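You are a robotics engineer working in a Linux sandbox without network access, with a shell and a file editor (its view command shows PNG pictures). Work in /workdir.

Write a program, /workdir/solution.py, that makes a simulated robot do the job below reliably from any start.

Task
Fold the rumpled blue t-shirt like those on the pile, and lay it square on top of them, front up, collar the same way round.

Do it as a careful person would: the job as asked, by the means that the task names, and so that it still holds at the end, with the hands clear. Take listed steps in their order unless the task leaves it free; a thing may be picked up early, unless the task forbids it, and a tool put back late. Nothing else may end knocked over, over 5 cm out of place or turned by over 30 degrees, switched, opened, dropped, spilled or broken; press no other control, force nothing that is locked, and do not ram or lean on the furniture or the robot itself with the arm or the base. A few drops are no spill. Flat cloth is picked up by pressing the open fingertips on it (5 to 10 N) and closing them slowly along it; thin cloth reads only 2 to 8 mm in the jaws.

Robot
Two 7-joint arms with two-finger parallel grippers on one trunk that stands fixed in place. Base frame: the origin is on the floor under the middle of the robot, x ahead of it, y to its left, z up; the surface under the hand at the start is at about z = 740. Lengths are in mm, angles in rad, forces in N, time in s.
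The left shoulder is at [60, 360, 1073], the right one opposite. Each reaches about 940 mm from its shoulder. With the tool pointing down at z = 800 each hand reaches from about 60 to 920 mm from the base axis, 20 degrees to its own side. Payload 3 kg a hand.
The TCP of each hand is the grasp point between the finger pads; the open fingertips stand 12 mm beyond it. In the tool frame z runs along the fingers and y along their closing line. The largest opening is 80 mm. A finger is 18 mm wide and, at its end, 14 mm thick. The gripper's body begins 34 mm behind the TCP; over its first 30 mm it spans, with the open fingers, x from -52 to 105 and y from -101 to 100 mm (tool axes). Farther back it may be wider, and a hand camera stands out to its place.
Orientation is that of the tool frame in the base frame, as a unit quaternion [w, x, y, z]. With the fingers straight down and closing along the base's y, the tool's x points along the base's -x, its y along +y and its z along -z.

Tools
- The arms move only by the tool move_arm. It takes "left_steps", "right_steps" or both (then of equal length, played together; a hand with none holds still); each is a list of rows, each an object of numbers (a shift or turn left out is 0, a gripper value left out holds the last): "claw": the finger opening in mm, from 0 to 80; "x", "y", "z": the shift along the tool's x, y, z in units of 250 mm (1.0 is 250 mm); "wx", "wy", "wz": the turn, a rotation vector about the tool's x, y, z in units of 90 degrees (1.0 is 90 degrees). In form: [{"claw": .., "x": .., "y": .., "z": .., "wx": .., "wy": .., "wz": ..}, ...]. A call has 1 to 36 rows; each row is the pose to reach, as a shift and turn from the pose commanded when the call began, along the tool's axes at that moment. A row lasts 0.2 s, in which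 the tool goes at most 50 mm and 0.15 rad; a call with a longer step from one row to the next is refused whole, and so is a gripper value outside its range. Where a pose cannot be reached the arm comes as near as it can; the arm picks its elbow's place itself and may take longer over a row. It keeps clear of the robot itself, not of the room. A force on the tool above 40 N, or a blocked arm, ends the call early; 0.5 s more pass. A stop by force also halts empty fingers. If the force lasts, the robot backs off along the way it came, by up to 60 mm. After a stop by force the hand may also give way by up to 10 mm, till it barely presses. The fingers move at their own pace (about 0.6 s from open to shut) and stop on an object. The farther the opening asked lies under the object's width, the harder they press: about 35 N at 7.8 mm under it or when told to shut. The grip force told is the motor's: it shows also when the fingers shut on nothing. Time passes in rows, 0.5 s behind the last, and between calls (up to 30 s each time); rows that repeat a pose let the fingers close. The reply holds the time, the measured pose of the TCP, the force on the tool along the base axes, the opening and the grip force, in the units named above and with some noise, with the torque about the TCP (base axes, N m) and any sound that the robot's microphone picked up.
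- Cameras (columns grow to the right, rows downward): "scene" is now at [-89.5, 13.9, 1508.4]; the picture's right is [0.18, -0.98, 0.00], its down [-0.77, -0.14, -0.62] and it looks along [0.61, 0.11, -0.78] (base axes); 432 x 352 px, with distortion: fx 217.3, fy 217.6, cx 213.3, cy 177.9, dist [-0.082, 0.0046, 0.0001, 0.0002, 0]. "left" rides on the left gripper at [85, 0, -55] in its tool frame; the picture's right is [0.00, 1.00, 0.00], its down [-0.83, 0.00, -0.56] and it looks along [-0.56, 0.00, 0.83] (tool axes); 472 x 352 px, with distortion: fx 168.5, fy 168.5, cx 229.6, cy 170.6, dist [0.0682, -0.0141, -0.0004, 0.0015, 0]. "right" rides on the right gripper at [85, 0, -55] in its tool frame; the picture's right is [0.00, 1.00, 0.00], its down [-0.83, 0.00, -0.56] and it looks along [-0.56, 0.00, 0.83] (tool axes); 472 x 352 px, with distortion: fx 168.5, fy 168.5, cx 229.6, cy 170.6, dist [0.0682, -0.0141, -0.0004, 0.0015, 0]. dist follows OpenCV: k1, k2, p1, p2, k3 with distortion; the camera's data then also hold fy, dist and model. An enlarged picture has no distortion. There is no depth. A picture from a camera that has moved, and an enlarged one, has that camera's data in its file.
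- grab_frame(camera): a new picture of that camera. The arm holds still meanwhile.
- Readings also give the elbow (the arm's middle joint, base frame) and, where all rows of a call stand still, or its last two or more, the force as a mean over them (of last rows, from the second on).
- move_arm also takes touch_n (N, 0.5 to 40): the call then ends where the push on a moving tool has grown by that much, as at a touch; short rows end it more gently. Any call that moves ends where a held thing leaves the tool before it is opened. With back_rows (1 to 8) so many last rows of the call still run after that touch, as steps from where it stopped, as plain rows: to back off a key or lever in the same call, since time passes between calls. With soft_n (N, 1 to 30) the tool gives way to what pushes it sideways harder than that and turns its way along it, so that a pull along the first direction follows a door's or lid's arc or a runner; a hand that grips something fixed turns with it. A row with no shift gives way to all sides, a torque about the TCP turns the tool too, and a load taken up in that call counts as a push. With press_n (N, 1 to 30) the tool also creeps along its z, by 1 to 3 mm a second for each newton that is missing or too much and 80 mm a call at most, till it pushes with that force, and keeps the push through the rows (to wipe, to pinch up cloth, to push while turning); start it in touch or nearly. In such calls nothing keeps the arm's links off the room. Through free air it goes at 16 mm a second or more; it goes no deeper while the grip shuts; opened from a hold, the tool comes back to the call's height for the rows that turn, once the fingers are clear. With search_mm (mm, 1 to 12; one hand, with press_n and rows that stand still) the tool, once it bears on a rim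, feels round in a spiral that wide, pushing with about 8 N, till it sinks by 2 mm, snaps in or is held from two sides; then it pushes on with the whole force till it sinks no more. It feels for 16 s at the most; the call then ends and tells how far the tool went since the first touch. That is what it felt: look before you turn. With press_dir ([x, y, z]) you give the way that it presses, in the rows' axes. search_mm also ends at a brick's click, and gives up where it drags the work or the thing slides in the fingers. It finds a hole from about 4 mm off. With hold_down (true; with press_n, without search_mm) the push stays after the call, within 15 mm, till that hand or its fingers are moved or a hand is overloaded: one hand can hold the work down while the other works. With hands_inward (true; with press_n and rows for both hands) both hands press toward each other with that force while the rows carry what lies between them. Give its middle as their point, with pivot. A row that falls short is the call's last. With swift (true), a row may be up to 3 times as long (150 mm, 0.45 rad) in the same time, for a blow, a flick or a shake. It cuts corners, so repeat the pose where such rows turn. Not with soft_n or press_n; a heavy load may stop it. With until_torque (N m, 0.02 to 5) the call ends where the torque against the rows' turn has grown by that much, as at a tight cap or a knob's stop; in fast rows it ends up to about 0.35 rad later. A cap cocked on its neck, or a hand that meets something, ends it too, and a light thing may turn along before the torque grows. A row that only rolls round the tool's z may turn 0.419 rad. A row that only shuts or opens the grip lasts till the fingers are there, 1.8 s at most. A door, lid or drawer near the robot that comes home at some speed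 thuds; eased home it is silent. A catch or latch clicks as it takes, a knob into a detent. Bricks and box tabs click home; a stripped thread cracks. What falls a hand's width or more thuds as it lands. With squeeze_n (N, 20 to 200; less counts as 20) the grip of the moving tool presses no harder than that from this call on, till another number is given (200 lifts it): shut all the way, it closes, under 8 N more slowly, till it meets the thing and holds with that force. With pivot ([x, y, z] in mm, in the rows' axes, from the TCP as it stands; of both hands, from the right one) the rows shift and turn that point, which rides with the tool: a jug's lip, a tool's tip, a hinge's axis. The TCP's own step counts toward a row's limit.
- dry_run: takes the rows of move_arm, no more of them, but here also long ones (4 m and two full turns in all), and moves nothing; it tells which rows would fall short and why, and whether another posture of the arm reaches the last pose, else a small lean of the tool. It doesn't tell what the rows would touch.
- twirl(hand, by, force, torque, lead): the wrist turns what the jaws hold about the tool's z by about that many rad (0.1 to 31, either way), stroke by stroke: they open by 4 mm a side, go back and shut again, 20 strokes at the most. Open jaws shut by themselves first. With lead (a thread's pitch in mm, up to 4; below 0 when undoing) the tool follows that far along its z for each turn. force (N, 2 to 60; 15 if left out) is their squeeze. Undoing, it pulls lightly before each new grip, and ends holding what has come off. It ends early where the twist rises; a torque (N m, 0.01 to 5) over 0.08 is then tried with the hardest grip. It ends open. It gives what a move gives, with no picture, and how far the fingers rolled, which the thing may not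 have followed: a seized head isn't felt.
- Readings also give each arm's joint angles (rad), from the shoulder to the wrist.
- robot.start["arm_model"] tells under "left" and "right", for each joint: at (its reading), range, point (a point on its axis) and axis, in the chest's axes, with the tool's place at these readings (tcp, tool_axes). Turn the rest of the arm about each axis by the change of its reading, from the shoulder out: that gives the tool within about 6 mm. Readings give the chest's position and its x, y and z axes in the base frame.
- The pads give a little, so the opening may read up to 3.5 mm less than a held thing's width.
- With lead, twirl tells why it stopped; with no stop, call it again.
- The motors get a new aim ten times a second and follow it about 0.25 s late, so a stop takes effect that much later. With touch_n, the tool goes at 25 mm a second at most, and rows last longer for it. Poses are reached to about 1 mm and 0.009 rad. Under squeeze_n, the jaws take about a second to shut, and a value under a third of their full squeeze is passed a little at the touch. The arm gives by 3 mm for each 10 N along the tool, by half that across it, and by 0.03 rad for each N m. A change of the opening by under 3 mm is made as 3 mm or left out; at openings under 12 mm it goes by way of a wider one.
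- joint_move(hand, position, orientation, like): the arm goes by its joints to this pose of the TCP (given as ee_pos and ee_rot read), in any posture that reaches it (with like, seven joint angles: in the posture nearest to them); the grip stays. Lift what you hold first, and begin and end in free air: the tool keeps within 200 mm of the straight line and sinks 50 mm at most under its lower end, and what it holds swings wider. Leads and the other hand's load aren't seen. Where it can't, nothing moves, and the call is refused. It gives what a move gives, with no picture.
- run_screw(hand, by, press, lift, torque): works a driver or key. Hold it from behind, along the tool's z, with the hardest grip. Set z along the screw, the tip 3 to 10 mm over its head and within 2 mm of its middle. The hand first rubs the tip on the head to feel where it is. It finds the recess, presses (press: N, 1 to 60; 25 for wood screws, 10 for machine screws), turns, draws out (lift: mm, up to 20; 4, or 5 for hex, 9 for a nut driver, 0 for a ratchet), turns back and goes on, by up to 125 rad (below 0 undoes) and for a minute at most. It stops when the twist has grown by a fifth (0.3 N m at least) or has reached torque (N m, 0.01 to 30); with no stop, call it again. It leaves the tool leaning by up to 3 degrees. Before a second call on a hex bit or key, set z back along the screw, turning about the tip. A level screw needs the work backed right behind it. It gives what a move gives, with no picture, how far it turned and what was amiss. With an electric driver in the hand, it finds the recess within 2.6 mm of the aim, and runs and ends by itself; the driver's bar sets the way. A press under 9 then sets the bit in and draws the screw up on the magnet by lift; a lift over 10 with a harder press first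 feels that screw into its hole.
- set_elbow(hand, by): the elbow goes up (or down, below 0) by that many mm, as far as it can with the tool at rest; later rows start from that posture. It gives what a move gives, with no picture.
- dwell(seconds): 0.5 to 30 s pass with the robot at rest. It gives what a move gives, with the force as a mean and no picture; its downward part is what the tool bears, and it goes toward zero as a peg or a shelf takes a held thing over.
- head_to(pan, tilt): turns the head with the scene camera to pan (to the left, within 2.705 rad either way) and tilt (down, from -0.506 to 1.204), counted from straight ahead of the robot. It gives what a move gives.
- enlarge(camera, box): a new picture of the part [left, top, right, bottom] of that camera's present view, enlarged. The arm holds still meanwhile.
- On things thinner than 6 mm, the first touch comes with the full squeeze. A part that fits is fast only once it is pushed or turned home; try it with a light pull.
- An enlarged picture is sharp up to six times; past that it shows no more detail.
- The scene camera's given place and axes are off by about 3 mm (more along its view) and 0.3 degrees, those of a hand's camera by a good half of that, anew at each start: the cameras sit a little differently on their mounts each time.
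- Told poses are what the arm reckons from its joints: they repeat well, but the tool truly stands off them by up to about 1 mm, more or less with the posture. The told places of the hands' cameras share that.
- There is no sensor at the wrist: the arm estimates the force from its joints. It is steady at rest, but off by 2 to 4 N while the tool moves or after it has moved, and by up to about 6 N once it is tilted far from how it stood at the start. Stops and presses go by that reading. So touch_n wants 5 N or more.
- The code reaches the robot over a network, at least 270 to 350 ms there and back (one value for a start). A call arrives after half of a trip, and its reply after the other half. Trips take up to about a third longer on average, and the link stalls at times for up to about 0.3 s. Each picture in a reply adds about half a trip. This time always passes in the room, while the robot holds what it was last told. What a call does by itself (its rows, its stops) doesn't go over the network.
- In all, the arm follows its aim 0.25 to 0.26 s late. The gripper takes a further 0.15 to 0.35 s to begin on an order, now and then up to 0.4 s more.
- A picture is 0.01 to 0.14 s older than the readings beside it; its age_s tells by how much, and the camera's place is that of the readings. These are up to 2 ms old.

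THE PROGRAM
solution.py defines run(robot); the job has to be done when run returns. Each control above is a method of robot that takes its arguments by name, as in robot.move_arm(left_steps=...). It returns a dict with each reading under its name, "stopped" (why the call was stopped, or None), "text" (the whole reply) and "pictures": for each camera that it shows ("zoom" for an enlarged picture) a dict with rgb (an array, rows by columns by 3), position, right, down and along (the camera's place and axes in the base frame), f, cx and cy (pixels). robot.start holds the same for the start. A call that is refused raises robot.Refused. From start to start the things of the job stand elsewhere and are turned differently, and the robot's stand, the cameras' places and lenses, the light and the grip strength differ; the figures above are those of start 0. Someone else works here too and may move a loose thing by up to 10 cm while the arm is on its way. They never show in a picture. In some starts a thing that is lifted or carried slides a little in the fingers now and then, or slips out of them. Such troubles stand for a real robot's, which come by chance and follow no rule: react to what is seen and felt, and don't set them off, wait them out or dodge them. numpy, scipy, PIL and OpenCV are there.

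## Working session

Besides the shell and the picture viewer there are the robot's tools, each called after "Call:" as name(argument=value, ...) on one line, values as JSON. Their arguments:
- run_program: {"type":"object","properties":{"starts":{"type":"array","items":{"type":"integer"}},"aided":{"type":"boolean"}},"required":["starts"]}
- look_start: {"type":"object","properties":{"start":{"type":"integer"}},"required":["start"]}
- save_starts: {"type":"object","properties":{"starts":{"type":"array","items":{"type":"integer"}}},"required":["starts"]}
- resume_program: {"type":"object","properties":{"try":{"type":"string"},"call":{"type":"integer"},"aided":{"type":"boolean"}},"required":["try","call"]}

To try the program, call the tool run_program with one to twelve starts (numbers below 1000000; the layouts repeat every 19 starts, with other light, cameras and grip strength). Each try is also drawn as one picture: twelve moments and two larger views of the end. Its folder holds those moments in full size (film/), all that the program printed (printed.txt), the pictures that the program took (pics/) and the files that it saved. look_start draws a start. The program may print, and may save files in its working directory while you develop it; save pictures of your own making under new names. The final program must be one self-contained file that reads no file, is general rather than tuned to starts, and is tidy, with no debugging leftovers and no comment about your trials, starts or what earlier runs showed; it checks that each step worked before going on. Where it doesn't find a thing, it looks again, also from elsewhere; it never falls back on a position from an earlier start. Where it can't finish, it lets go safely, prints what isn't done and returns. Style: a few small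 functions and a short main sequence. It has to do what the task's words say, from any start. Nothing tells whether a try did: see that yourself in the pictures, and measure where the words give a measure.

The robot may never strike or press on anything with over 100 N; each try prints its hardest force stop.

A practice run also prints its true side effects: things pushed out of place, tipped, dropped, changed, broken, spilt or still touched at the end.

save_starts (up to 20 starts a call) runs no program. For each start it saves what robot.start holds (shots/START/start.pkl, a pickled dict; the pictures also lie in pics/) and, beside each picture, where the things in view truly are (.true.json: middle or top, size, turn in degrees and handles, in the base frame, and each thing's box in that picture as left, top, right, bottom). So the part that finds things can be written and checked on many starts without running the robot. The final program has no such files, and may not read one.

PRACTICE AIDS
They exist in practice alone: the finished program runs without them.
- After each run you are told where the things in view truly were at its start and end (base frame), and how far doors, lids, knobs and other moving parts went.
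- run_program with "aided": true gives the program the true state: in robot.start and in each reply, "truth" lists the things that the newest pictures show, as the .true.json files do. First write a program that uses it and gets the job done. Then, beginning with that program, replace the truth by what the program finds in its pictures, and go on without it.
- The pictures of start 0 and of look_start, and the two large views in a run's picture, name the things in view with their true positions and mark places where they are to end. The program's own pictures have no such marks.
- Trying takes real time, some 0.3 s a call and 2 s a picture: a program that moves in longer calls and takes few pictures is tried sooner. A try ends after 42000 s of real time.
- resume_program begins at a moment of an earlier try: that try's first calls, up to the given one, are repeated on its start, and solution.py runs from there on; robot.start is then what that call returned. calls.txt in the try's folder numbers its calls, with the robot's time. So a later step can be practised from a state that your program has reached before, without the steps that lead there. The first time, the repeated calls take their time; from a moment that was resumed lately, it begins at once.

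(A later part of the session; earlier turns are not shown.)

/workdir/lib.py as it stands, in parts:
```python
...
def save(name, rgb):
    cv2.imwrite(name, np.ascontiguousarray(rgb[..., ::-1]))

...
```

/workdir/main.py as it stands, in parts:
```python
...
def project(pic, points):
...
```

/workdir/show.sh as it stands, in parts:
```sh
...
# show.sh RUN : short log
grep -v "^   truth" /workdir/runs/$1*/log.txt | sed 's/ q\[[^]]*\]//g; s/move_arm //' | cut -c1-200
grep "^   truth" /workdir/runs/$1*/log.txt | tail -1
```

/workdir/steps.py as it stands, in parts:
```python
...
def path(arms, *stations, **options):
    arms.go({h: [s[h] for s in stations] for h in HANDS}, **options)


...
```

Call:
run_program(starts=[13,32,51,10,116,117,123,114,5,12,16,18], aided=true)

```text
start 13: the program ran to its end; ended at 276 s after 130 calls; force stops 0; side effects: none; picture: runs/055_start13/film.png
truly, at the start (base frame, mm): blue t-shirt middle [622.0, -20.0, 751.0], its own corners (two of the hem, then the upper outer ends) [[361.0, 193.0, 742.0], [395.0, -247.0, 741.0], [778.0, -268.0, 763.0], [750.0, 222.0, 741.0]], the middle of its top edge [781.0, -23.0, 742.0], 56% lying open; folded blue t-shirt middle [524.0, -484.0, 769.0], turned -89.0 degrees; folded blue t-shirt middle [541.0, -479.0, 749.0], turned -91.0 degrees
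truly, at the end (base frame, mm): blue t-shirt middle [482.0, -486.0, 791.0], its own corners (two of the hem, then the upper outer ends) [[564.0, -456.0, 781.0], [570.0, -532.0, 781.0], [510.0, -498.0, 789.0], [527.0, -409.0, 780.0]], the middle of its top edge [683.0, -497.0, 781.0], 29% lying open; folded blue t-shirt middle [524.0, -484.0, 769.0], turned -89.0 degrees; folded blue t-shirt middle [541.0, -479.0, 749.0], turned -91.0 degrees
Not done: make it smooth and square. Stopped because the shirt stands 30 mm over the pile's edge.

start 32: the program ran to its end; ended at 274 s after 128 calls; force stops 0; side effects: none; picture: runs/055_start32/film.png
truly, at the start (base frame, mm): blue t-shirt middle [622.0, -20.0, 751.0], its own corners (two of the hem, then the upper outer ends) [[361.0, 193.0, 742.0], [395.0, -247.0, 741.0], [778.0, -268.0, 763.0], [750.0, 222.0, 741.0]], the middle of its top edge [781.0, -23.0, 742.0], 56% lying open; folded blue t-shirt middle [524.0, -484.0, 769.0], turned -89.0 degrees; folded blue t-shirt middle [541.0, -479.0, 749.0], turned -91.0 degrees
truly, at the end (base frame, mm): blue t-shirt middle [494.0, -473.0, 792.0], its own corners (two of the hem, then the upper outer ends) [[551.0, -407.0, 781.0], [576.0, -523.0, 789.0], [540.0, -464.0, 781.0], [542.0, -408.0, 780.0]], the middle of its top edge [699.0, -485.0, 781.0], 29% lying open; folded blue t-shirt middle [524.0, -484.0, 769.0], turned -89.0 degrees; folded blue t-shirt middle [541.0, -479.0, 749.0], turned -91.0 degrees
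The shirt lies folded on the pile.

start 51: the program ran to its end; ended at 285 s after 128 calls; force stops 0; side effects: none; picture: runs/055_start51/film.png
truly, at the start (base frame, mm): blue t-shirt middle [622.0, -20.0, 751.0], its own corners (two of the hem, then the upper outer ends) [[361.0, 193.0, 742.0], [395.0, -247.0, 741.0], [778.0, -268.0, 763.0], [750.0, 222.0, 741.0]], the middle of its top edge [781.0, -23.0, 742.0], 56% lying open; folded blue t-shirt middle [524.0, -484.0, 769.0], turned -89.0 degrees; folded blue t-shirt middle [541.0, -479.0, 749.0], turned -91.0 degrees
truly, at the end (base frame, mm): blue t-shirt middle [504.0, -479.0, 792.0], its own corners (two of the hem, then the upper outer ends) [[544.0, -433.0, 781.0], [574.0, -512.0, 787.0], [552.0, -550.0, 780.0], [520.0, -451.0, 782.0]], the middle of its top edge [710.0, -476.0, 780.0], 28% lying open; folded blue t-shirt middle [524.0, -484.0, 769.0], turned -89.0 degrees; folded blue t-shirt middle [541.0, -479.0, 749.0], turned -91.0 degrees
The shirt lies folded on the pile.

start 10: the program ran to its end; ended at 256 s after 115 calls; force stops 0; side effects: none; picture: runs/055_start10/film.png
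truly, at the start (base frame, mm): blue t-shirt middle [682.0, 78.0, 751.0], its own corners (two of the hem, then the upper outer ends) [[424.0, 295.0, 742.0], [452.0, -146.0, 741.0], [834.0, -173.0, 762.0], [814.0, 317.0, 741.0]], the middle of its top edge [841.0, 72.0, 742.0], 56% lying open; folded blue t-shirt middle [574.0, -384.0, 769.0], turned -89.0 degrees; folded blue t-shirt middle [591.0, -379.0, 749.0], turned -91.0 degrees
truly, at the end (base frame, mm): blue t-shirt middle [556.0, -387.0, 792.0], its own corners (two of the hem, then the upper outer ends) [[633.0, -358.0, 781.0], [638.0, -436.0, 798.0], [617.0, -442.0, 780.0], [594.0, -356.0, 780.0]], the middle of its top edge [752.0, -390.0, 781.0], 29% lying open; folded blue t-shirt middle [574.0, -384.0, 769.0], turned -89.0 degrees; folded blue t-shirt middle [591.0, -379.0, 749.0], turned -91.0 degrees
The shirt lies folded on the pile.

start 116: the program ran to its end; ended at 102 s after 46 calls; force stops 0; side effects: none; picture: runs/055_start116/film.png
truly, at the start (base frame, mm): blue t-shirt middle [676.0, 109.0, 751.0], its own corners (two of the hem, then the upper outer ends) [[416.0, 324.0, 742.0], [448.0, -116.0, 741.0], [830.0, -140.0, 763.0], [806.0, 350.0, 741.0]], the middle of its top edge [835.0, 105.0, 742.0], 56% lying open; folded blue t-shirt middle [574.0, -384.0, 769.0], turned -89.0 degrees; folded blue t-shirt middle [591.0, -379.0, 749.0], turned -91.0 degrees
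truly, at the end (base frame, mm): blue t-shirt middle [587.0, 97.0, 755.0], its own corners (two of the hem, then the upper outer ends) [[535.0, 140.0, 754.0], [497.0, 27.0, 760.0], [521.0, 94.0, 753.0], [488.0, 136.0, 758.0]], the middle of its top edge [392.0, 96.0, 742.0], 29% lying open
Not done: fold its right side; lay it on the pile; make it smooth and square. Stopped because a hand fell 53 mm short of its place.

start 117: the program ran to its end; ended at 255 s after 116 calls; force stops 0; side effects: none; picture: runs/055_start117/film.png
truly, at the start (base frame, mm): blue t-shirt middle [563.0, 4.0, 751.0], its own corners (two of the hem, then the upper outer ends) [[337.0, 253.0, 742.0], [305.0, -187.0, 741.0], [681.0, -265.0, 763.0], [726.0, 224.0, 741.0]], the middle of its top edge [720.0, -23.0, 742.0], 56% lying open; folded blue t-shirt middle [474.0, -484.0, 769.0], turned -89.0 degrees; folded blue t-shirt middle [491.0, -479.0, 749.0], turned -91.0 degrees
truly, at the end (base frame, mm): blue t-shirt middle [450.0, -481.0, 791.0], its own corners (two of the hem, then the upper outer ends) [[522.0, -433.0, 789.0], [540.0, -542.0, 784.0], [486.0, -500.0, 780.0], [503.0, -464.0, 780.0]], the middle of its top edge [643.0, -476.0, 781.0], 29% lying open; folded blue t-shirt middle [474.0, -484.0, 769.0], turned -89.0 degrees; folded blue t-shirt middle [491.0, -479.0, 749.0], turned -91.0 degrees
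The shirt lies folded on the pile.

start 123: the program ran to its end; ended at 244 s after 116 calls; force stops 0; side effects: none; picture: runs/055_start123/film.png
truly, at the start (base frame, mm): blue t-shirt middle [554.0, 72.0, 751.0], its own corners (two of the hem, then the upper outer ends) [[311.0, 306.0, 742.0], [309.0, -135.0, 741.0], [688.0, -188.0, 762.0], [702.0, 302.0, 741.0]], the middle of its top edge [712.0, 56.0, 742.0], 56% lying open; folded blue t-shirt middle [474.0, -384.0, 769.0], turned -89.0 degrees; folded blue t-shirt middle [491.0, -379.0, 749.0], turned -91.0 degrees
truly, at the end (base frame, mm): blue t-shirt middle [458.0, -387.0, 792.0], its own corners (two of the hem, then the upper outer ends) [[490.0, -349.0, 800.0], [535.0, -438.0, 800.0], [503.0, -456.0, 780.0], [507.0, -350.0, 780.0]], the middle of its top edge [661.0, -382.0, 780.0], 30% lying open; folded blue t-shirt middle [474.0, -384.0, 769.0], turned -89.0 degrees; folded blue t-shirt middle [491.0, -379.0, 749.0], turned -91.0 degrees
The shirt lies folded on the pile.

start 114: the program ran to its end; ended at 257 s after 116 calls; force stops 0; side effects: none; picture: runs/055_start114/film.png
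truly, at the start (base frame, mm): blue t-shirt middle [578.0, 75.0, 751.0], its own corners (two of the hem, then the upper outer ends) [[332.0, 305.0, 742.0], [336.0, -136.0, 741.0], [716.0, -184.0, 762.0], [722.0, 307.0, 741.0]], the middle of its top edge [736.0, 60.0, 742.0], 56% lying open; folded blue t-shirt middle [524.0, -384.0, 769.0], turned -89.0 degrees; folded blue t-shirt middle [541.0, -379.0, 749.0], turned -91.0 degrees
truly, at the end (base frame, mm): blue t-shirt middle [509.0, -386.0, 791.0], its own corners (two of the hem, then the upper outer ends) [[554.0, -341.0, 792.0], [603.0, -460.0, 793.0], [567.0, -456.0, 780.0], [551.0, -354.0, 780.0]], the middle of its top edge [708.0, -382.0, 781.0], 29% lying open; folded blue t-shirt middle [524.0, -384.0, 769.0], turned -89.0 degrees; folded blue t-shirt middle [541.0, -379.0, 749.0], turned -91.0 degrees
The shirt lies folded on the pile.

start 5: the program ran to its end; ended at 257 s after 116 calls; force stops 0; side effects: none; picture: runs/055_start5/film.png
truly, at the start (base frame, mm): blue t-shirt middle [536.0, 43.0, 751.0], its own corners (two of the hem, then the upper outer ends) [[287.0, 271.0, 742.0], [296.0, -171.0, 741.0], [677.0, -214.0, 763.0], [678.0, 277.0, 741.0]], the middle of its top edge [694.0, 31.0, 742.0], 56% lying open; folded blue t-shirt middle [474.0, -434.0, 769.0], turned -89.0 degrees; folded blue t-shirt middle [491.0, -429.0, 749.0], turned -91.0 degrees
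truly, at the end (base frame, mm): blue t-shirt middle [455.0, -430.0, 792.0], its own corners (two of the hem, then the upper outer ends) [[521.0, -388.0, 787.0], [539.0, -497.0, 801.0], [497.0, -527.0, 780.0], [518.0, -426.0, 782.0]], the middle of its top edge [659.0, -427.0, 781.0], 29% lying open; folded blue t-shirt middle [474.0, -434.0, 769.0], turned -89.0 degrees; folded blue t-shirt middle [491.0, -429.0, 749.0], turned -91.0 degrees
The shirt lies folded on the pile.

start 12: the program ran to its end; ended at 278 s after 116 calls; force stops 0; side effects: none; picture: runs/055_start12/film.png
truly, at the start (base frame, mm): blue t-shirt middle [573.0, -21.0, 751.0], its own corners (two of the hem, then the upper outer ends) [[324.0, 207.0, 742.0], [333.0, -235.0, 741.0], [714.0, -278.0, 762.0], [714.0, 213.0, 741.0]], the middle of its top edge [731.0, -33.0, 742.0], 56% lying open; folded blue t-shirt middle [474.0, -484.0, 769.0], turned -89.0 degrees; folded blue t-shirt middle [491.0, -479.0, 749.0], turned -91.0 degrees
truly, at the end (base frame, mm): blue t-shirt middle [451.0, -485.0, 792.0], its own corners (two of the hem, then the upper outer ends) [[498.0, -453.0, 787.0], [538.0, -556.0, 781.0], [484.0, -577.0, 780.0], [491.0, -465.0, 782.0]], the middle of its top edge [642.0, -486.0, 781.0], 29% lying open; folded blue t-shirt middle [474.0, -484.0, 769.0], turned -89.0 degrees; folded blue t-shirt middle [491.0, -479.0, 749.0], turned -91.0 degrees
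The shirt lies folded on the pile.

start 16: the program ran to its end; ended at 111 s after 54 calls; force stops 0; side effects: none; picture: runs/055_start16/film.png
truly, at the start (base frame, mm): blue t-shirt middle [563.0, 74.0, 751.0], its own corners (two of the hem, then the upper outer ends) [[299.0, 283.0, 742.0], [339.0, -156.0, 741.0], [722.0, -173.0, 763.0], [688.0, 317.0, 741.0]], the middle of its top edge [722.0, 73.0, 742.0], 56% lying open; folded blue t-shirt middle [474.0, -434.0, 769.0], turned -89.0 degrees; folded blue t-shirt middle [491.0, -429.0, 749.0], turned -91.0 degrees
truly, at the end (base frame, mm): blue t-shirt middle [497.0, 67.0, 753.0], its own corners (two of the hem, then the upper outer ends) [[443.0, 138.0, 756.0], [456.0, -14.0, 753.0], [449.0, 52.0, 757.0], [383.0, 125.0, 746.0]], the middle of its top edge [298.0, 82.0, 744.0], 33% lying open
Not done: fold its right side; lay it on the pile; make it smooth and square. Stopped because the right side still sticks out.

start 18: the program ran to its end; ended at 263 s after 118 calls; force stops 0; side effects: none; picture: runs/055_start18/film.png
truly, at the start (base frame, mm): blue t-shirt middle [552.0, 22.0, 751.0], its own corners (two of the hem, then the upper outer ends) [[305.0, 251.0, 742.0], [310.0, -190.0, 741.0], [691.0, -236.0, 763.0], [696.0, 254.0, 741.0]], the middle of its top edge [710.0, 8.0, 742.0], 56% lying open; folded blue t-shirt middle [474.0, -434.0, 769.0], turned -89.0 degrees; folded blue t-shirt middle [491.0, -429.0, 749.0], turned -91.0 degrees
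truly, at the end (base frame, mm): blue t-shirt middle [428.0, -436.0, 790.0], its own corners (two of the hem, then the upper outer ends) [[488.0, -397.0, 793.0], [508.0, -493.0, 794.0], [504.0, -525.0, 780.0], [505.0, -421.0, 791.0]], the middle of its top edge [633.0, -434.0, 781.0], 31% lying open; folded blue t-shirt middle [473.0, -434.0, 769.0], turned -89.0 degrees; folded blue t-shirt middle [491.0, -429.0, 749.0], turned -91.0 degrees
Not done: make it smooth and square. Stopped because the shirt stands 32 mm over the pile's edge.
```

```bash
cd /workdir; python3 sum.py 055 | sed 's/edges \[\[.*\]\] //' | cut -c1-230 | grep -v "^     necks"; for s in 5 10 12 13 16 18 32 51 114 116 117 123; do echo $s $(grep -h "^excess" runs/055_start$s/log.txt) $(grep -h "^package" runs/055_start$s/log.txt | sed 's/.*edges//; s/, /,/g') $(grep -h "truth" runs/055_start$s/log.txt | sed 's/.*neck: //; s/[} ]//g' | uniq | tail -5); done; for s in 116 16; do echo == $s; awk '/^right length/{f=1} f' runs/055_start$s/log.txt | grep -v "grab_frame\|enlarge\|truth\|wrong\|^  " | cut -c1-250 | tail -11; done
```

```text
5:  P 390 281 261 o7.6/6.9 skew 6.4 far [174.0,-0.6] done [9.4, 5.9] 374.0 294.0 done [7.5, 5.9] 380.2 295.0 
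10:  P 380 285 259 o7.9/7.0 skew 8.6 far [174.0,0.9] done [8.4, -0.1] 368.6 281.4 done [2.9, 1.9] 374.3 292.2 
12:  P 379 297 278 o7.4/7.6 skew 2.9 far [174.0,-0.6] done [3.4, 1.8] 360.0 304.0 done [0.4, 0.8] 358.0 302.0 
13:  P 381 287 270 o7.7/9.3 skew 7.1 far [160.9,18.7] done [-15.5, 3.4] 378.0 294.0 done [-17.5, -0.6] 386.0 294.0 !!<run_path>.Failed: the shirt stands 30 mm over the pile's edge 
16:  !!<run_path>.Failed: the right side still sticks out
18:  P 385 285 262 o8.0/8.0 skew -1.5 far [174.0,1.0] done [-14.5, 1.6] 391.6 302.2 done [-17.7, -0.3] 388.0 306.9 !!<run_path>.Failed: the shirt stands 32 mm over the pile's edge 
32:  P 378 286 269 o7.2/6.8 skew 5.9 far [158.4,22.0] done [-9.5, 13.9] 380.6 304.0 done [-2.8, 10.2] 372.6 300.1 
51:  P 388 291 276 o7.8/6.7 skew 8.0 far [159.5,21.5] done [2.4, 11.1] 382.1 301.1 done [3.4, 5.5] 383.0 290.4 
114:  P 378 296 272 o7.1/6.8 skew -0.5 far [174.0,2.0] done [10.1, 0.5] 370.4 298.1 done [8.5, -1.3] 370.4 301.7 
116:  !!stopped"] or "a hand fell %.0f mm short of its place" % miss) !!<run_path>.Failed: a hand fell 53 mm short of its place
117:  P 384 288 261 o6.7/7.0 skew 3.2 far [174.0,2.1] done [4.4, 8.2] 372.7 308.8 done [0.6, 2.8] 382.0 304.0 
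123:  P 384 290 269 o6.4/7.5 skew 10.2 far [174.0,-0.7] done [11.4, 0.7] 376.0 290.0 done [7.4, 0.7] 384.0 290.0 
5 excess left -11.0 excess right -1.5 [[137,133,132,128,127],[-137,-141,-142,-142,-139]] [304,69,742] [680,-428,807] [686,-428,808] [661,-428,780] [659,-427,781]
10 excess left -8.6 excess right -1.4 [[140,135,130,127,122],[-143,-145,-144,-143,-140]] [384,110,742] [757,-392,807] [758,-392,807] [756,-392,781] [752,-390,781]
12 excess left 2.5 excess right 1.3 [[146,147,145,144,138],[-140,-143,-149,-148,-144]] [282,64,742] [676,-488,807] [675,-488,807] [643,-486,781] [642,-486,781]
13 excess left -6.5 excess right 2.3 [[142,141,138,135,130],[-140,-143,-146,-145,-145]] [332,69,742] [703,-478,809] [704,-478,809] [680,-481,781] [683,-497,781]
16 excess left -1.2 excess right 60.2 [722,73,742] [295,82,742] [296,83,742] [298,82,744]
18 excess left -5.5 excess right -11.0 [[143,140,138,138,135],[-139,-140,-138,-136,-131]] [296,74,742] [659,-443,802] [661,-443,802] [639,-433,781] [633,-434,781]
32 excess left -5.2 excess right 3.0 [[141,139,138,136,131],[-145,-143,-146,-144,-141]] [332,77,742] [706,-470,803] [708,-470,803] [689,-466,781] [699,-485,781]
51 excess left -1.2 excess right 6.2 [[144,143,143,139,134],[-142,-139,-147,-149,-148]] [351,68,742] [707,-461,801] [706,-460,801] [703,-462,781] [710,-476,780]
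114 excess left -1.7 excess right -3.8 [[149,147,145,143,137],[-145,-145,-145,-141,-137]] [343,90,742] [721,-383,795] [722,-383,795] [710,-383,780] [708,-382,781]
116 excess left -5.0 [835,105,742] [389,92,742] [391,97,742]
117 excess left -5.1 excess right -5.2 [[143,139,139,135,131],[-141,-143,-143,-143,-137]] [283,71,742] [287,69,742] [665,-482,805] [646,-474,781] [643,-476,781]
123 excess left -4.2 excess right 3.5 [[146,140,134,130,127],[-144,-146,-148,-150,-147]] [301,100,742] [668,-382,797] [676,-382,797] [664,-381,777] [661,-382,780]
== 116
#37 move_arm t=81.5/1542 l[504,160,954] F-1.5 o34.9 q[0.3,-0.1,0.2,2.6,0.5,0.3,-0.9] r[735,-133,902] F1.7 o35.1 q[0.7,0.8,-0.5,1.5,0.4,1.0,0.1]
#38 move_arm t=84.3/1544 l[509,-188,864] F-3.1 o41.9 q[0.8,0.6,0.0,1.8,-0.1,0.3,0.1] r[735,-132,862] F1.8 o42.1 q[0.7,0.8,-0.5,1.5,0.4,0.9,0.1]
#41 move_arm t=87.4/1565 l[510,-189,763] F-0.7 o41.9 q[0.9,0.9,0.0,1.8,-0.1,0.2,0.1] r[736,-133,761] F-0.6 o42.1 q[0.6,1.0,-0.4,1.4,0.5,0.8,0.1]
#42 move_arm t=91.5/1728 l[514,-192,758] F8.9 o4.7 q[0.9,0.9,0.0,1.7,-0.1,0.2,0.1] r[736,-131,757] F9.5 o3.1 q[0.6,1.0,-0.4,1.4,0.5,0.8,0.1]
#43 move_arm t=93.9/1822 l[512,-192,765] F-2.0 o4.5 q[0.9,0.9,0.0,1.7,-0.1,0.2,0.1] r[736,-132,764] F-0.2 o3.1 q[0.6,1.0,-0.4,1.4,0.5,0.8,0.1]
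#44 move_arm t=98.6/2002 l[503,74,827] F-0.9 o4.3 q[1.8,0.8,-1.1,2.3,0.5,0.5,1.2] r[730,18,799] F-0.9 o3.1 q[0.6,1.1,-0.2,1.1,0.2,1.0,0.4]
Traceback (most recent call last):
<run_path>.Failed: a hand fell 53 mm short of its place

#45 move_arm t=100.2/2062 l[503,74,827] F-0.6 o35.3 q[1.8,0.8,-1.1,2.3,0.5,0.5,1.2] r[731,17,799] F1.2 o35.1 q[0.6,1.1,-0.2,1.1,0.2,1.0,0.4]
#46 move_arm t=101.9/2113 l[503,74,930] F-2.6 o35.3 q[2.1,0.7,-1.4,2.3,0.4,0.7,1.2] r[731,17,939] F0.3 o35.1 q[0.6,0.9,-0.2,1.1,0.2,1.2,0.4]
== 16
#46 move_arm t=97.8/1839 l[404,68,776] F-0.2 o34.8 q[1.8,0.7,-0.9,2.5,0.6,0.3,1.3] r[636,-24,773] F1.4 o35.5 q[0.6,0.8,-0.1,1.7,0.1,0.6,0.5]
#47 move_arm t=99.2/1888 l[390,54,832] F-0.6 o34.8 q[2.1,0.6,-1.1,2.5,0.5,0.5,1.4] r[636,-24,833] F-0.2 o35.5 q[0.6,0.7,-0.1,1.7,0.1,0.7,0.5]
#48 move_arm t=101.6/1964 l[389,269,954] F-0.2 o34.8 q[2.7,0.6,-2.3,2.8,0.6,0.8,-0.2] r[636,-130,952] F0.5 o35.5 q[0.5,0.3,-0.1,1.9,0.0,0.9,0.4]
#49 move_arm t=103.8/1970 l[534,270,1126] F-1.0 o34.8 q[2.1,0.2,-2.0,2.0,0.2,1.5,0.1] r[535,-130,1125] F1.1 o35.5 q[0.5,0.1,-0.1,1.8,0.1,1.5,0.4]
#50 joint_move t=108.1/1974 l[534,269,1125] F0.4 o34.8 q[0.2,-0.1,-0.1,2.0,0.0,1.5,0.2] r[534,-130,1125] F1.8 o35.5 q[0.5,0.1,-0.1,1.8,0.1,1.5,0.4]
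excess right 60.2
Traceback (most recent call last):
<run_path>.Failed: the right side still sticks out

#53 move_arm t=110.3/1977 l[534,269,1125] F0.4 o34.8 q[0.2,-0.1,-0.1,2.0,0.0,1.5,0.2] r[534,-130,1125] F1.7 o35.5 q[0.5,0.1,-0.1,1.8,0.1,1.5,0.4]
#54 move_arm t=111.3/1978 l[534,269,1125] F0.4 o34.8 q[0.2,-0.1,-0.1,2.0,0.0,1.5,0.2] r[534,-130,1125] F1.8 o35.5 q[0.5,0.1,-0.1,1.8,0.1,1.5,0.4]
```

```bash
cd /workdir; for k in a c; do R=_$k python3 relief.py 055 4 0.9 | cut -c1-70; cp tmp/relief.png tmp/rel_$k.png; done
```

```text
5 far+12 near-13 L+10 R-11 | h 28 sd 9.9 max 48 steep 13% | L 111 141 
10 far+4 near-8 L-8 R-5 | h 32 sd 9.1 max 53 steep 10% | L 125 131 129
12 far-3 near-8 L+3 R+8 | h 29 sd 8.8 max 50 steep 18% | L 122 139 142
13 far-14 near+15 L-3 R-3 | h 29 sd 8.8 max 46 steep 17% | L 133 139 1
18 far-10 near+18 L+2 R+4 | h 27 sd 10.3 max 48 steep 18% | L 136 139 
32 far-5 near+5 L+10 R-3 | h 28 sd 10.1 max 50 steep 21% | L 130 142 1
51 far+12 near-3 L+8 R-3 | h 26 sd 8.8 max 46 steep 20% | L 105 135 13
114 far+7 near-6 L-2 R+4 | h 30 sd 8.9 max 52 steep 16% | L 125 132 13
117 far-2 near-7 L+14 R+1 | h 29 sd 9.1 max 48 steep 13% | L 121 132 1
123 far+2 near-9 L-1 R-1 | h 29 sd 9.1 max 47 steep 12% | L 127 133 13
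5 far+7 near-7 L+8 R-9 | h 23 sd 8.5 max 40 steep 8% | L 141 144 150 1
10 far+1 near-5 L-0 R+1 | h 24 sd 7.5 max 40 steep 9% | L 125 134 137 
12 far-6 near-8 L+2 R+5 | h 23 sd 8.2 max 40 steep 15% | L 134 140 143
13 far-21 near+15 L+0 R+3 | h 25 sd 6.8 max 38 steep 7% | L 139 142 14
18 far-18 near+22 L+1 R+9 | h 23 sd 8.4 max 40 steep 8% | L 136 141 14
32 far-8 near+5 L+10 R-0 | h 22 sd 7.9 max 36 steep 9% | L 135 144 151
51 far+13 near-3 L+7 R+1 | h 21 sd 7.1 max 36 steep 9% | L 106 138 141
114 far-0 near-7 L-0 R+7 | h 22 sd 7.1 max 35 steep 9% | L 129 134 140
117 far+2 near+5 L+5 R+4 | h 23 sd 7.6 max 40 steep 5% | L 124 136 144
123 far+12 near-5 L-3 R-3 | h 24 sd 7.3 max 40 steep 7% | L 130 136 13
```

View /workdir/tmp/rel_c.png

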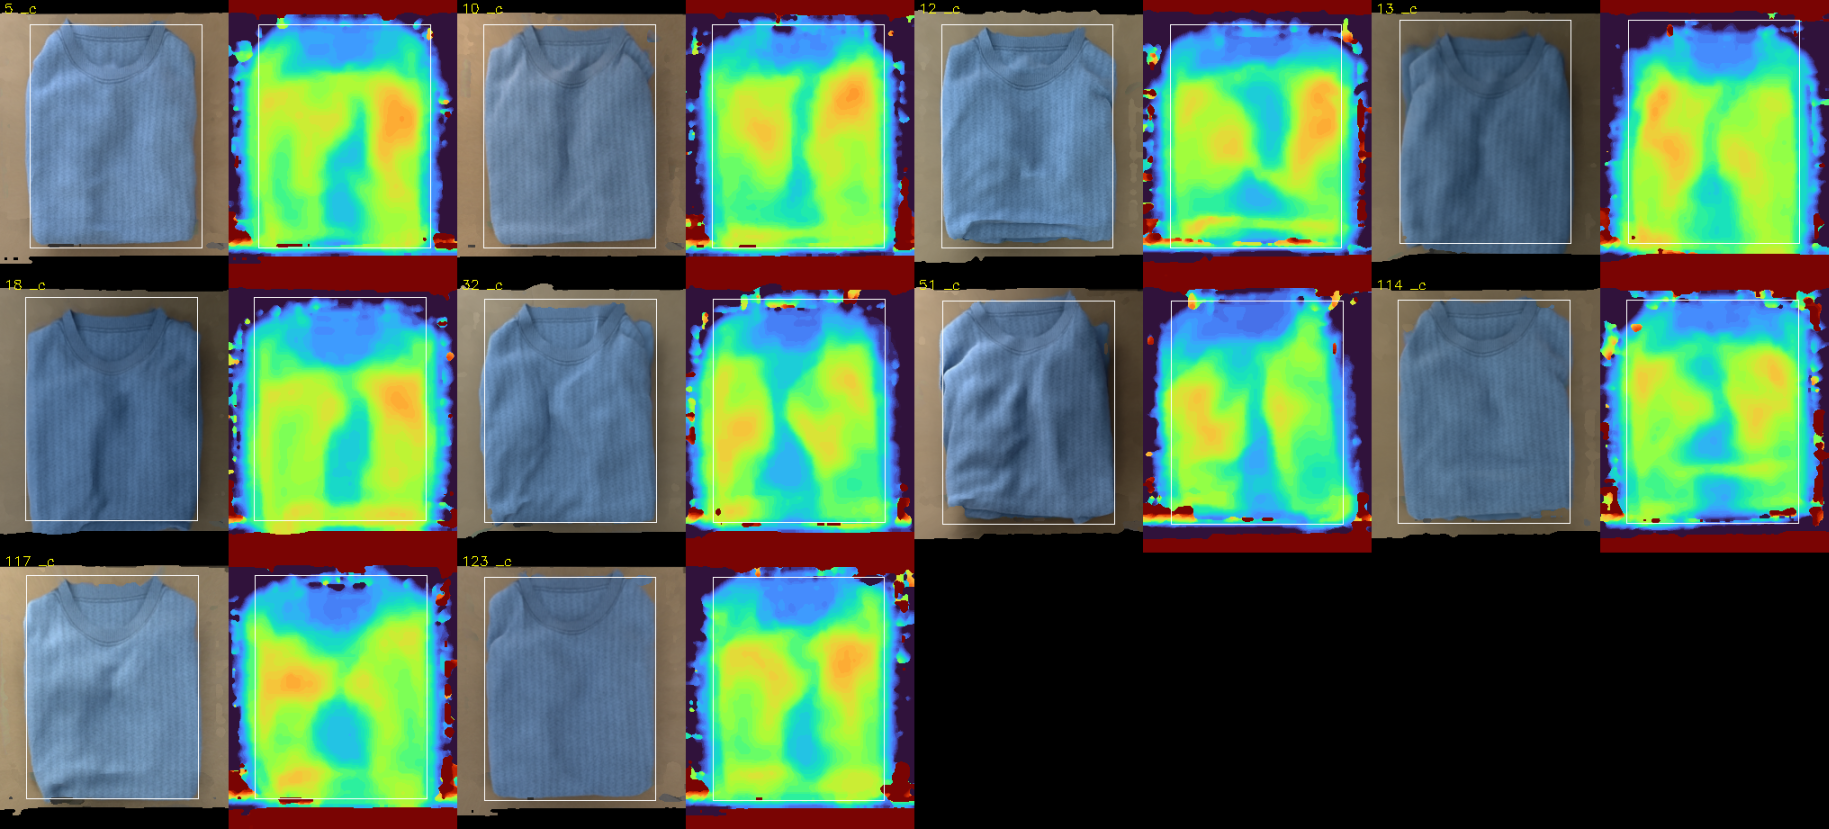

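```bash
cd /workdir; ls runs/055_start16/pics | tail -6 | tr '\n' ' '; cat > tmp/v16.py <<'E'
import sys, glob, json, numpy as np, cv2
sys.path.insert(0,'/workdir')
import main as S
from PIL import Image
def load(p):
    j=json.load(open(p[:-4]+'.json')); d={k:(np.array(v) if isinstance(v,list) else v) for k,v in j.items()}; d['rgb']=np.array(Image.open(p).convert('RGB')); return d
r='/workdir/runs/055_start16'
pic=load(sorted(glob.glob(r+'/pics/*_right.png'))[-1])
A,B=np.meshgrid(np.arange(760,240,-1.),np.arange(260,-260,-1.),indexing='ij')
u,v=S.project(pic,np.dstack([A,B,np.full(A.shape,750.)]))
a=cv2.remap(pic['rgb'],u.astype(np.float32),v.astype(np.float32),cv2.INTER_CUBIC)
fs=sorted(glob.glob(r+'/film/*.png')); print([f.split('/')[-1] for f in fs])
ims=[np.array(Image.open(f).convert('RGB')) for f in fs[-3:-1]]+[np.array(Image.open(sorted(glob.glob('/workdir/runs/055_start116/film/*.png'))[-1]).convert('RGB'))]
ims=[cv2.resize(i,(int(i.shape[1]*520/i.shape[0]),520)) for i in ims]
Image.fromarray(np.hstack([a]+ims[1:])).save('/workdir/tmp/a.png')
E
python3 tmp/v16.py; awk '/^right length/{f=1} f' runs/055_start16/log.txt | grep -v "grab_frame\|enlarge\|truth\|wrong\|^  " | cut -c1-250 | head -10
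```

```text
053_left.json 053_left.png 067_left.json 067_left.png 068_right.json 068_right.png ['00_0s.png', '01_9s.png', '02_16s.png', '03_29s.png', '04_36s.png', '05_48s.png', '06_59s.png', '07_70s.png', '08_83s.png', '09_96s.png', '10_102s.png', '11_111s.png']
right length 376.0 v -3.2 neck [297.1, 87.0] ends [142.9, -235.4] out [147.4, 301.6]
cuff 14.0
#38 move_arm t=80.3/1377 l[384,149,955] F-0.7 o35.5 q[0.6,-0.4,0.0,2.9,0.4,0.3,-0.7] r[633,-158,902] F1.9 o34.8 q[0.5,0.4,-0.1,2.0,0.1,0.8,0.3]
#39 move_arm t=83.3/1379 l[394,-204,864] F-0.6 o42.5 q[1.0,0.5,0.1,2.1,-0.2,0.2,0.3] r[632,-158,862] F1.2 o41.4 q[0.5,0.5,-0.1,2.0,0.1,0.7,0.3]
#42 move_arm t=86.2/1397 l[393,-205,764] F1.7 o42.5 q[1.0,0.7,-0.0,2.0,-0.3,0.1,0.4] r[632,-158,761] F1.5 o41.4 q[0.4,0.7,-0.1,2.0,0.1,0.5,0.3]
#43 move_arm t=90.2/1547 l[397,-208,758] F8.5 o4.4 q[1.0,0.8,-0.0,2.0,-0.3,0.1,0.4] r[633,-155,757] F8.5 o2.6 q[0.4,0.7,-0.1,2.0,0.1,0.5,0.3]
#44 move_arm t=91.8/1608 l[396,-207,766] F-0.5 o4.1 q[1.0,0.7,-0.0,2.0,-0.3,0.1,0.3] r[632,-158,764] F0.2 o2.2 q[0.4,0.7,-0.1,2.0,0.1,0.5,0.3]
#45 move_arm t=96.2/1778 l[405,68,776] F-0.5 o3.7 q[1.8,0.7,-0.9,2.5,0.6,0.3,1.3] r[636,-23,774] F1.4 o2.2 q[0.6,0.8,-0.1,1.7,0.1,0.6,0.5]
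#46 move_arm t=97.8/1839 l[404,68,776] F-0.2 o34.8 q[1.8,0.7,-0.9,2.5,0.6,0.3,1.3] r[636,-24,773] F1.4 o35.5 q[0.6,0.8,-0.1,1.7,0.1,0.6,0.5]
#47 move_arm t=99.2/1888 l[390,54,832] F-0.6 o34.8 q[2.1,0.6,-1.1,2.5,0.5,0.5,1.4] r[636,-24,833] F-0.2 o35.5 q[0.6,0.7,-0.1,1.7,0.1,0.7,0.5]
```

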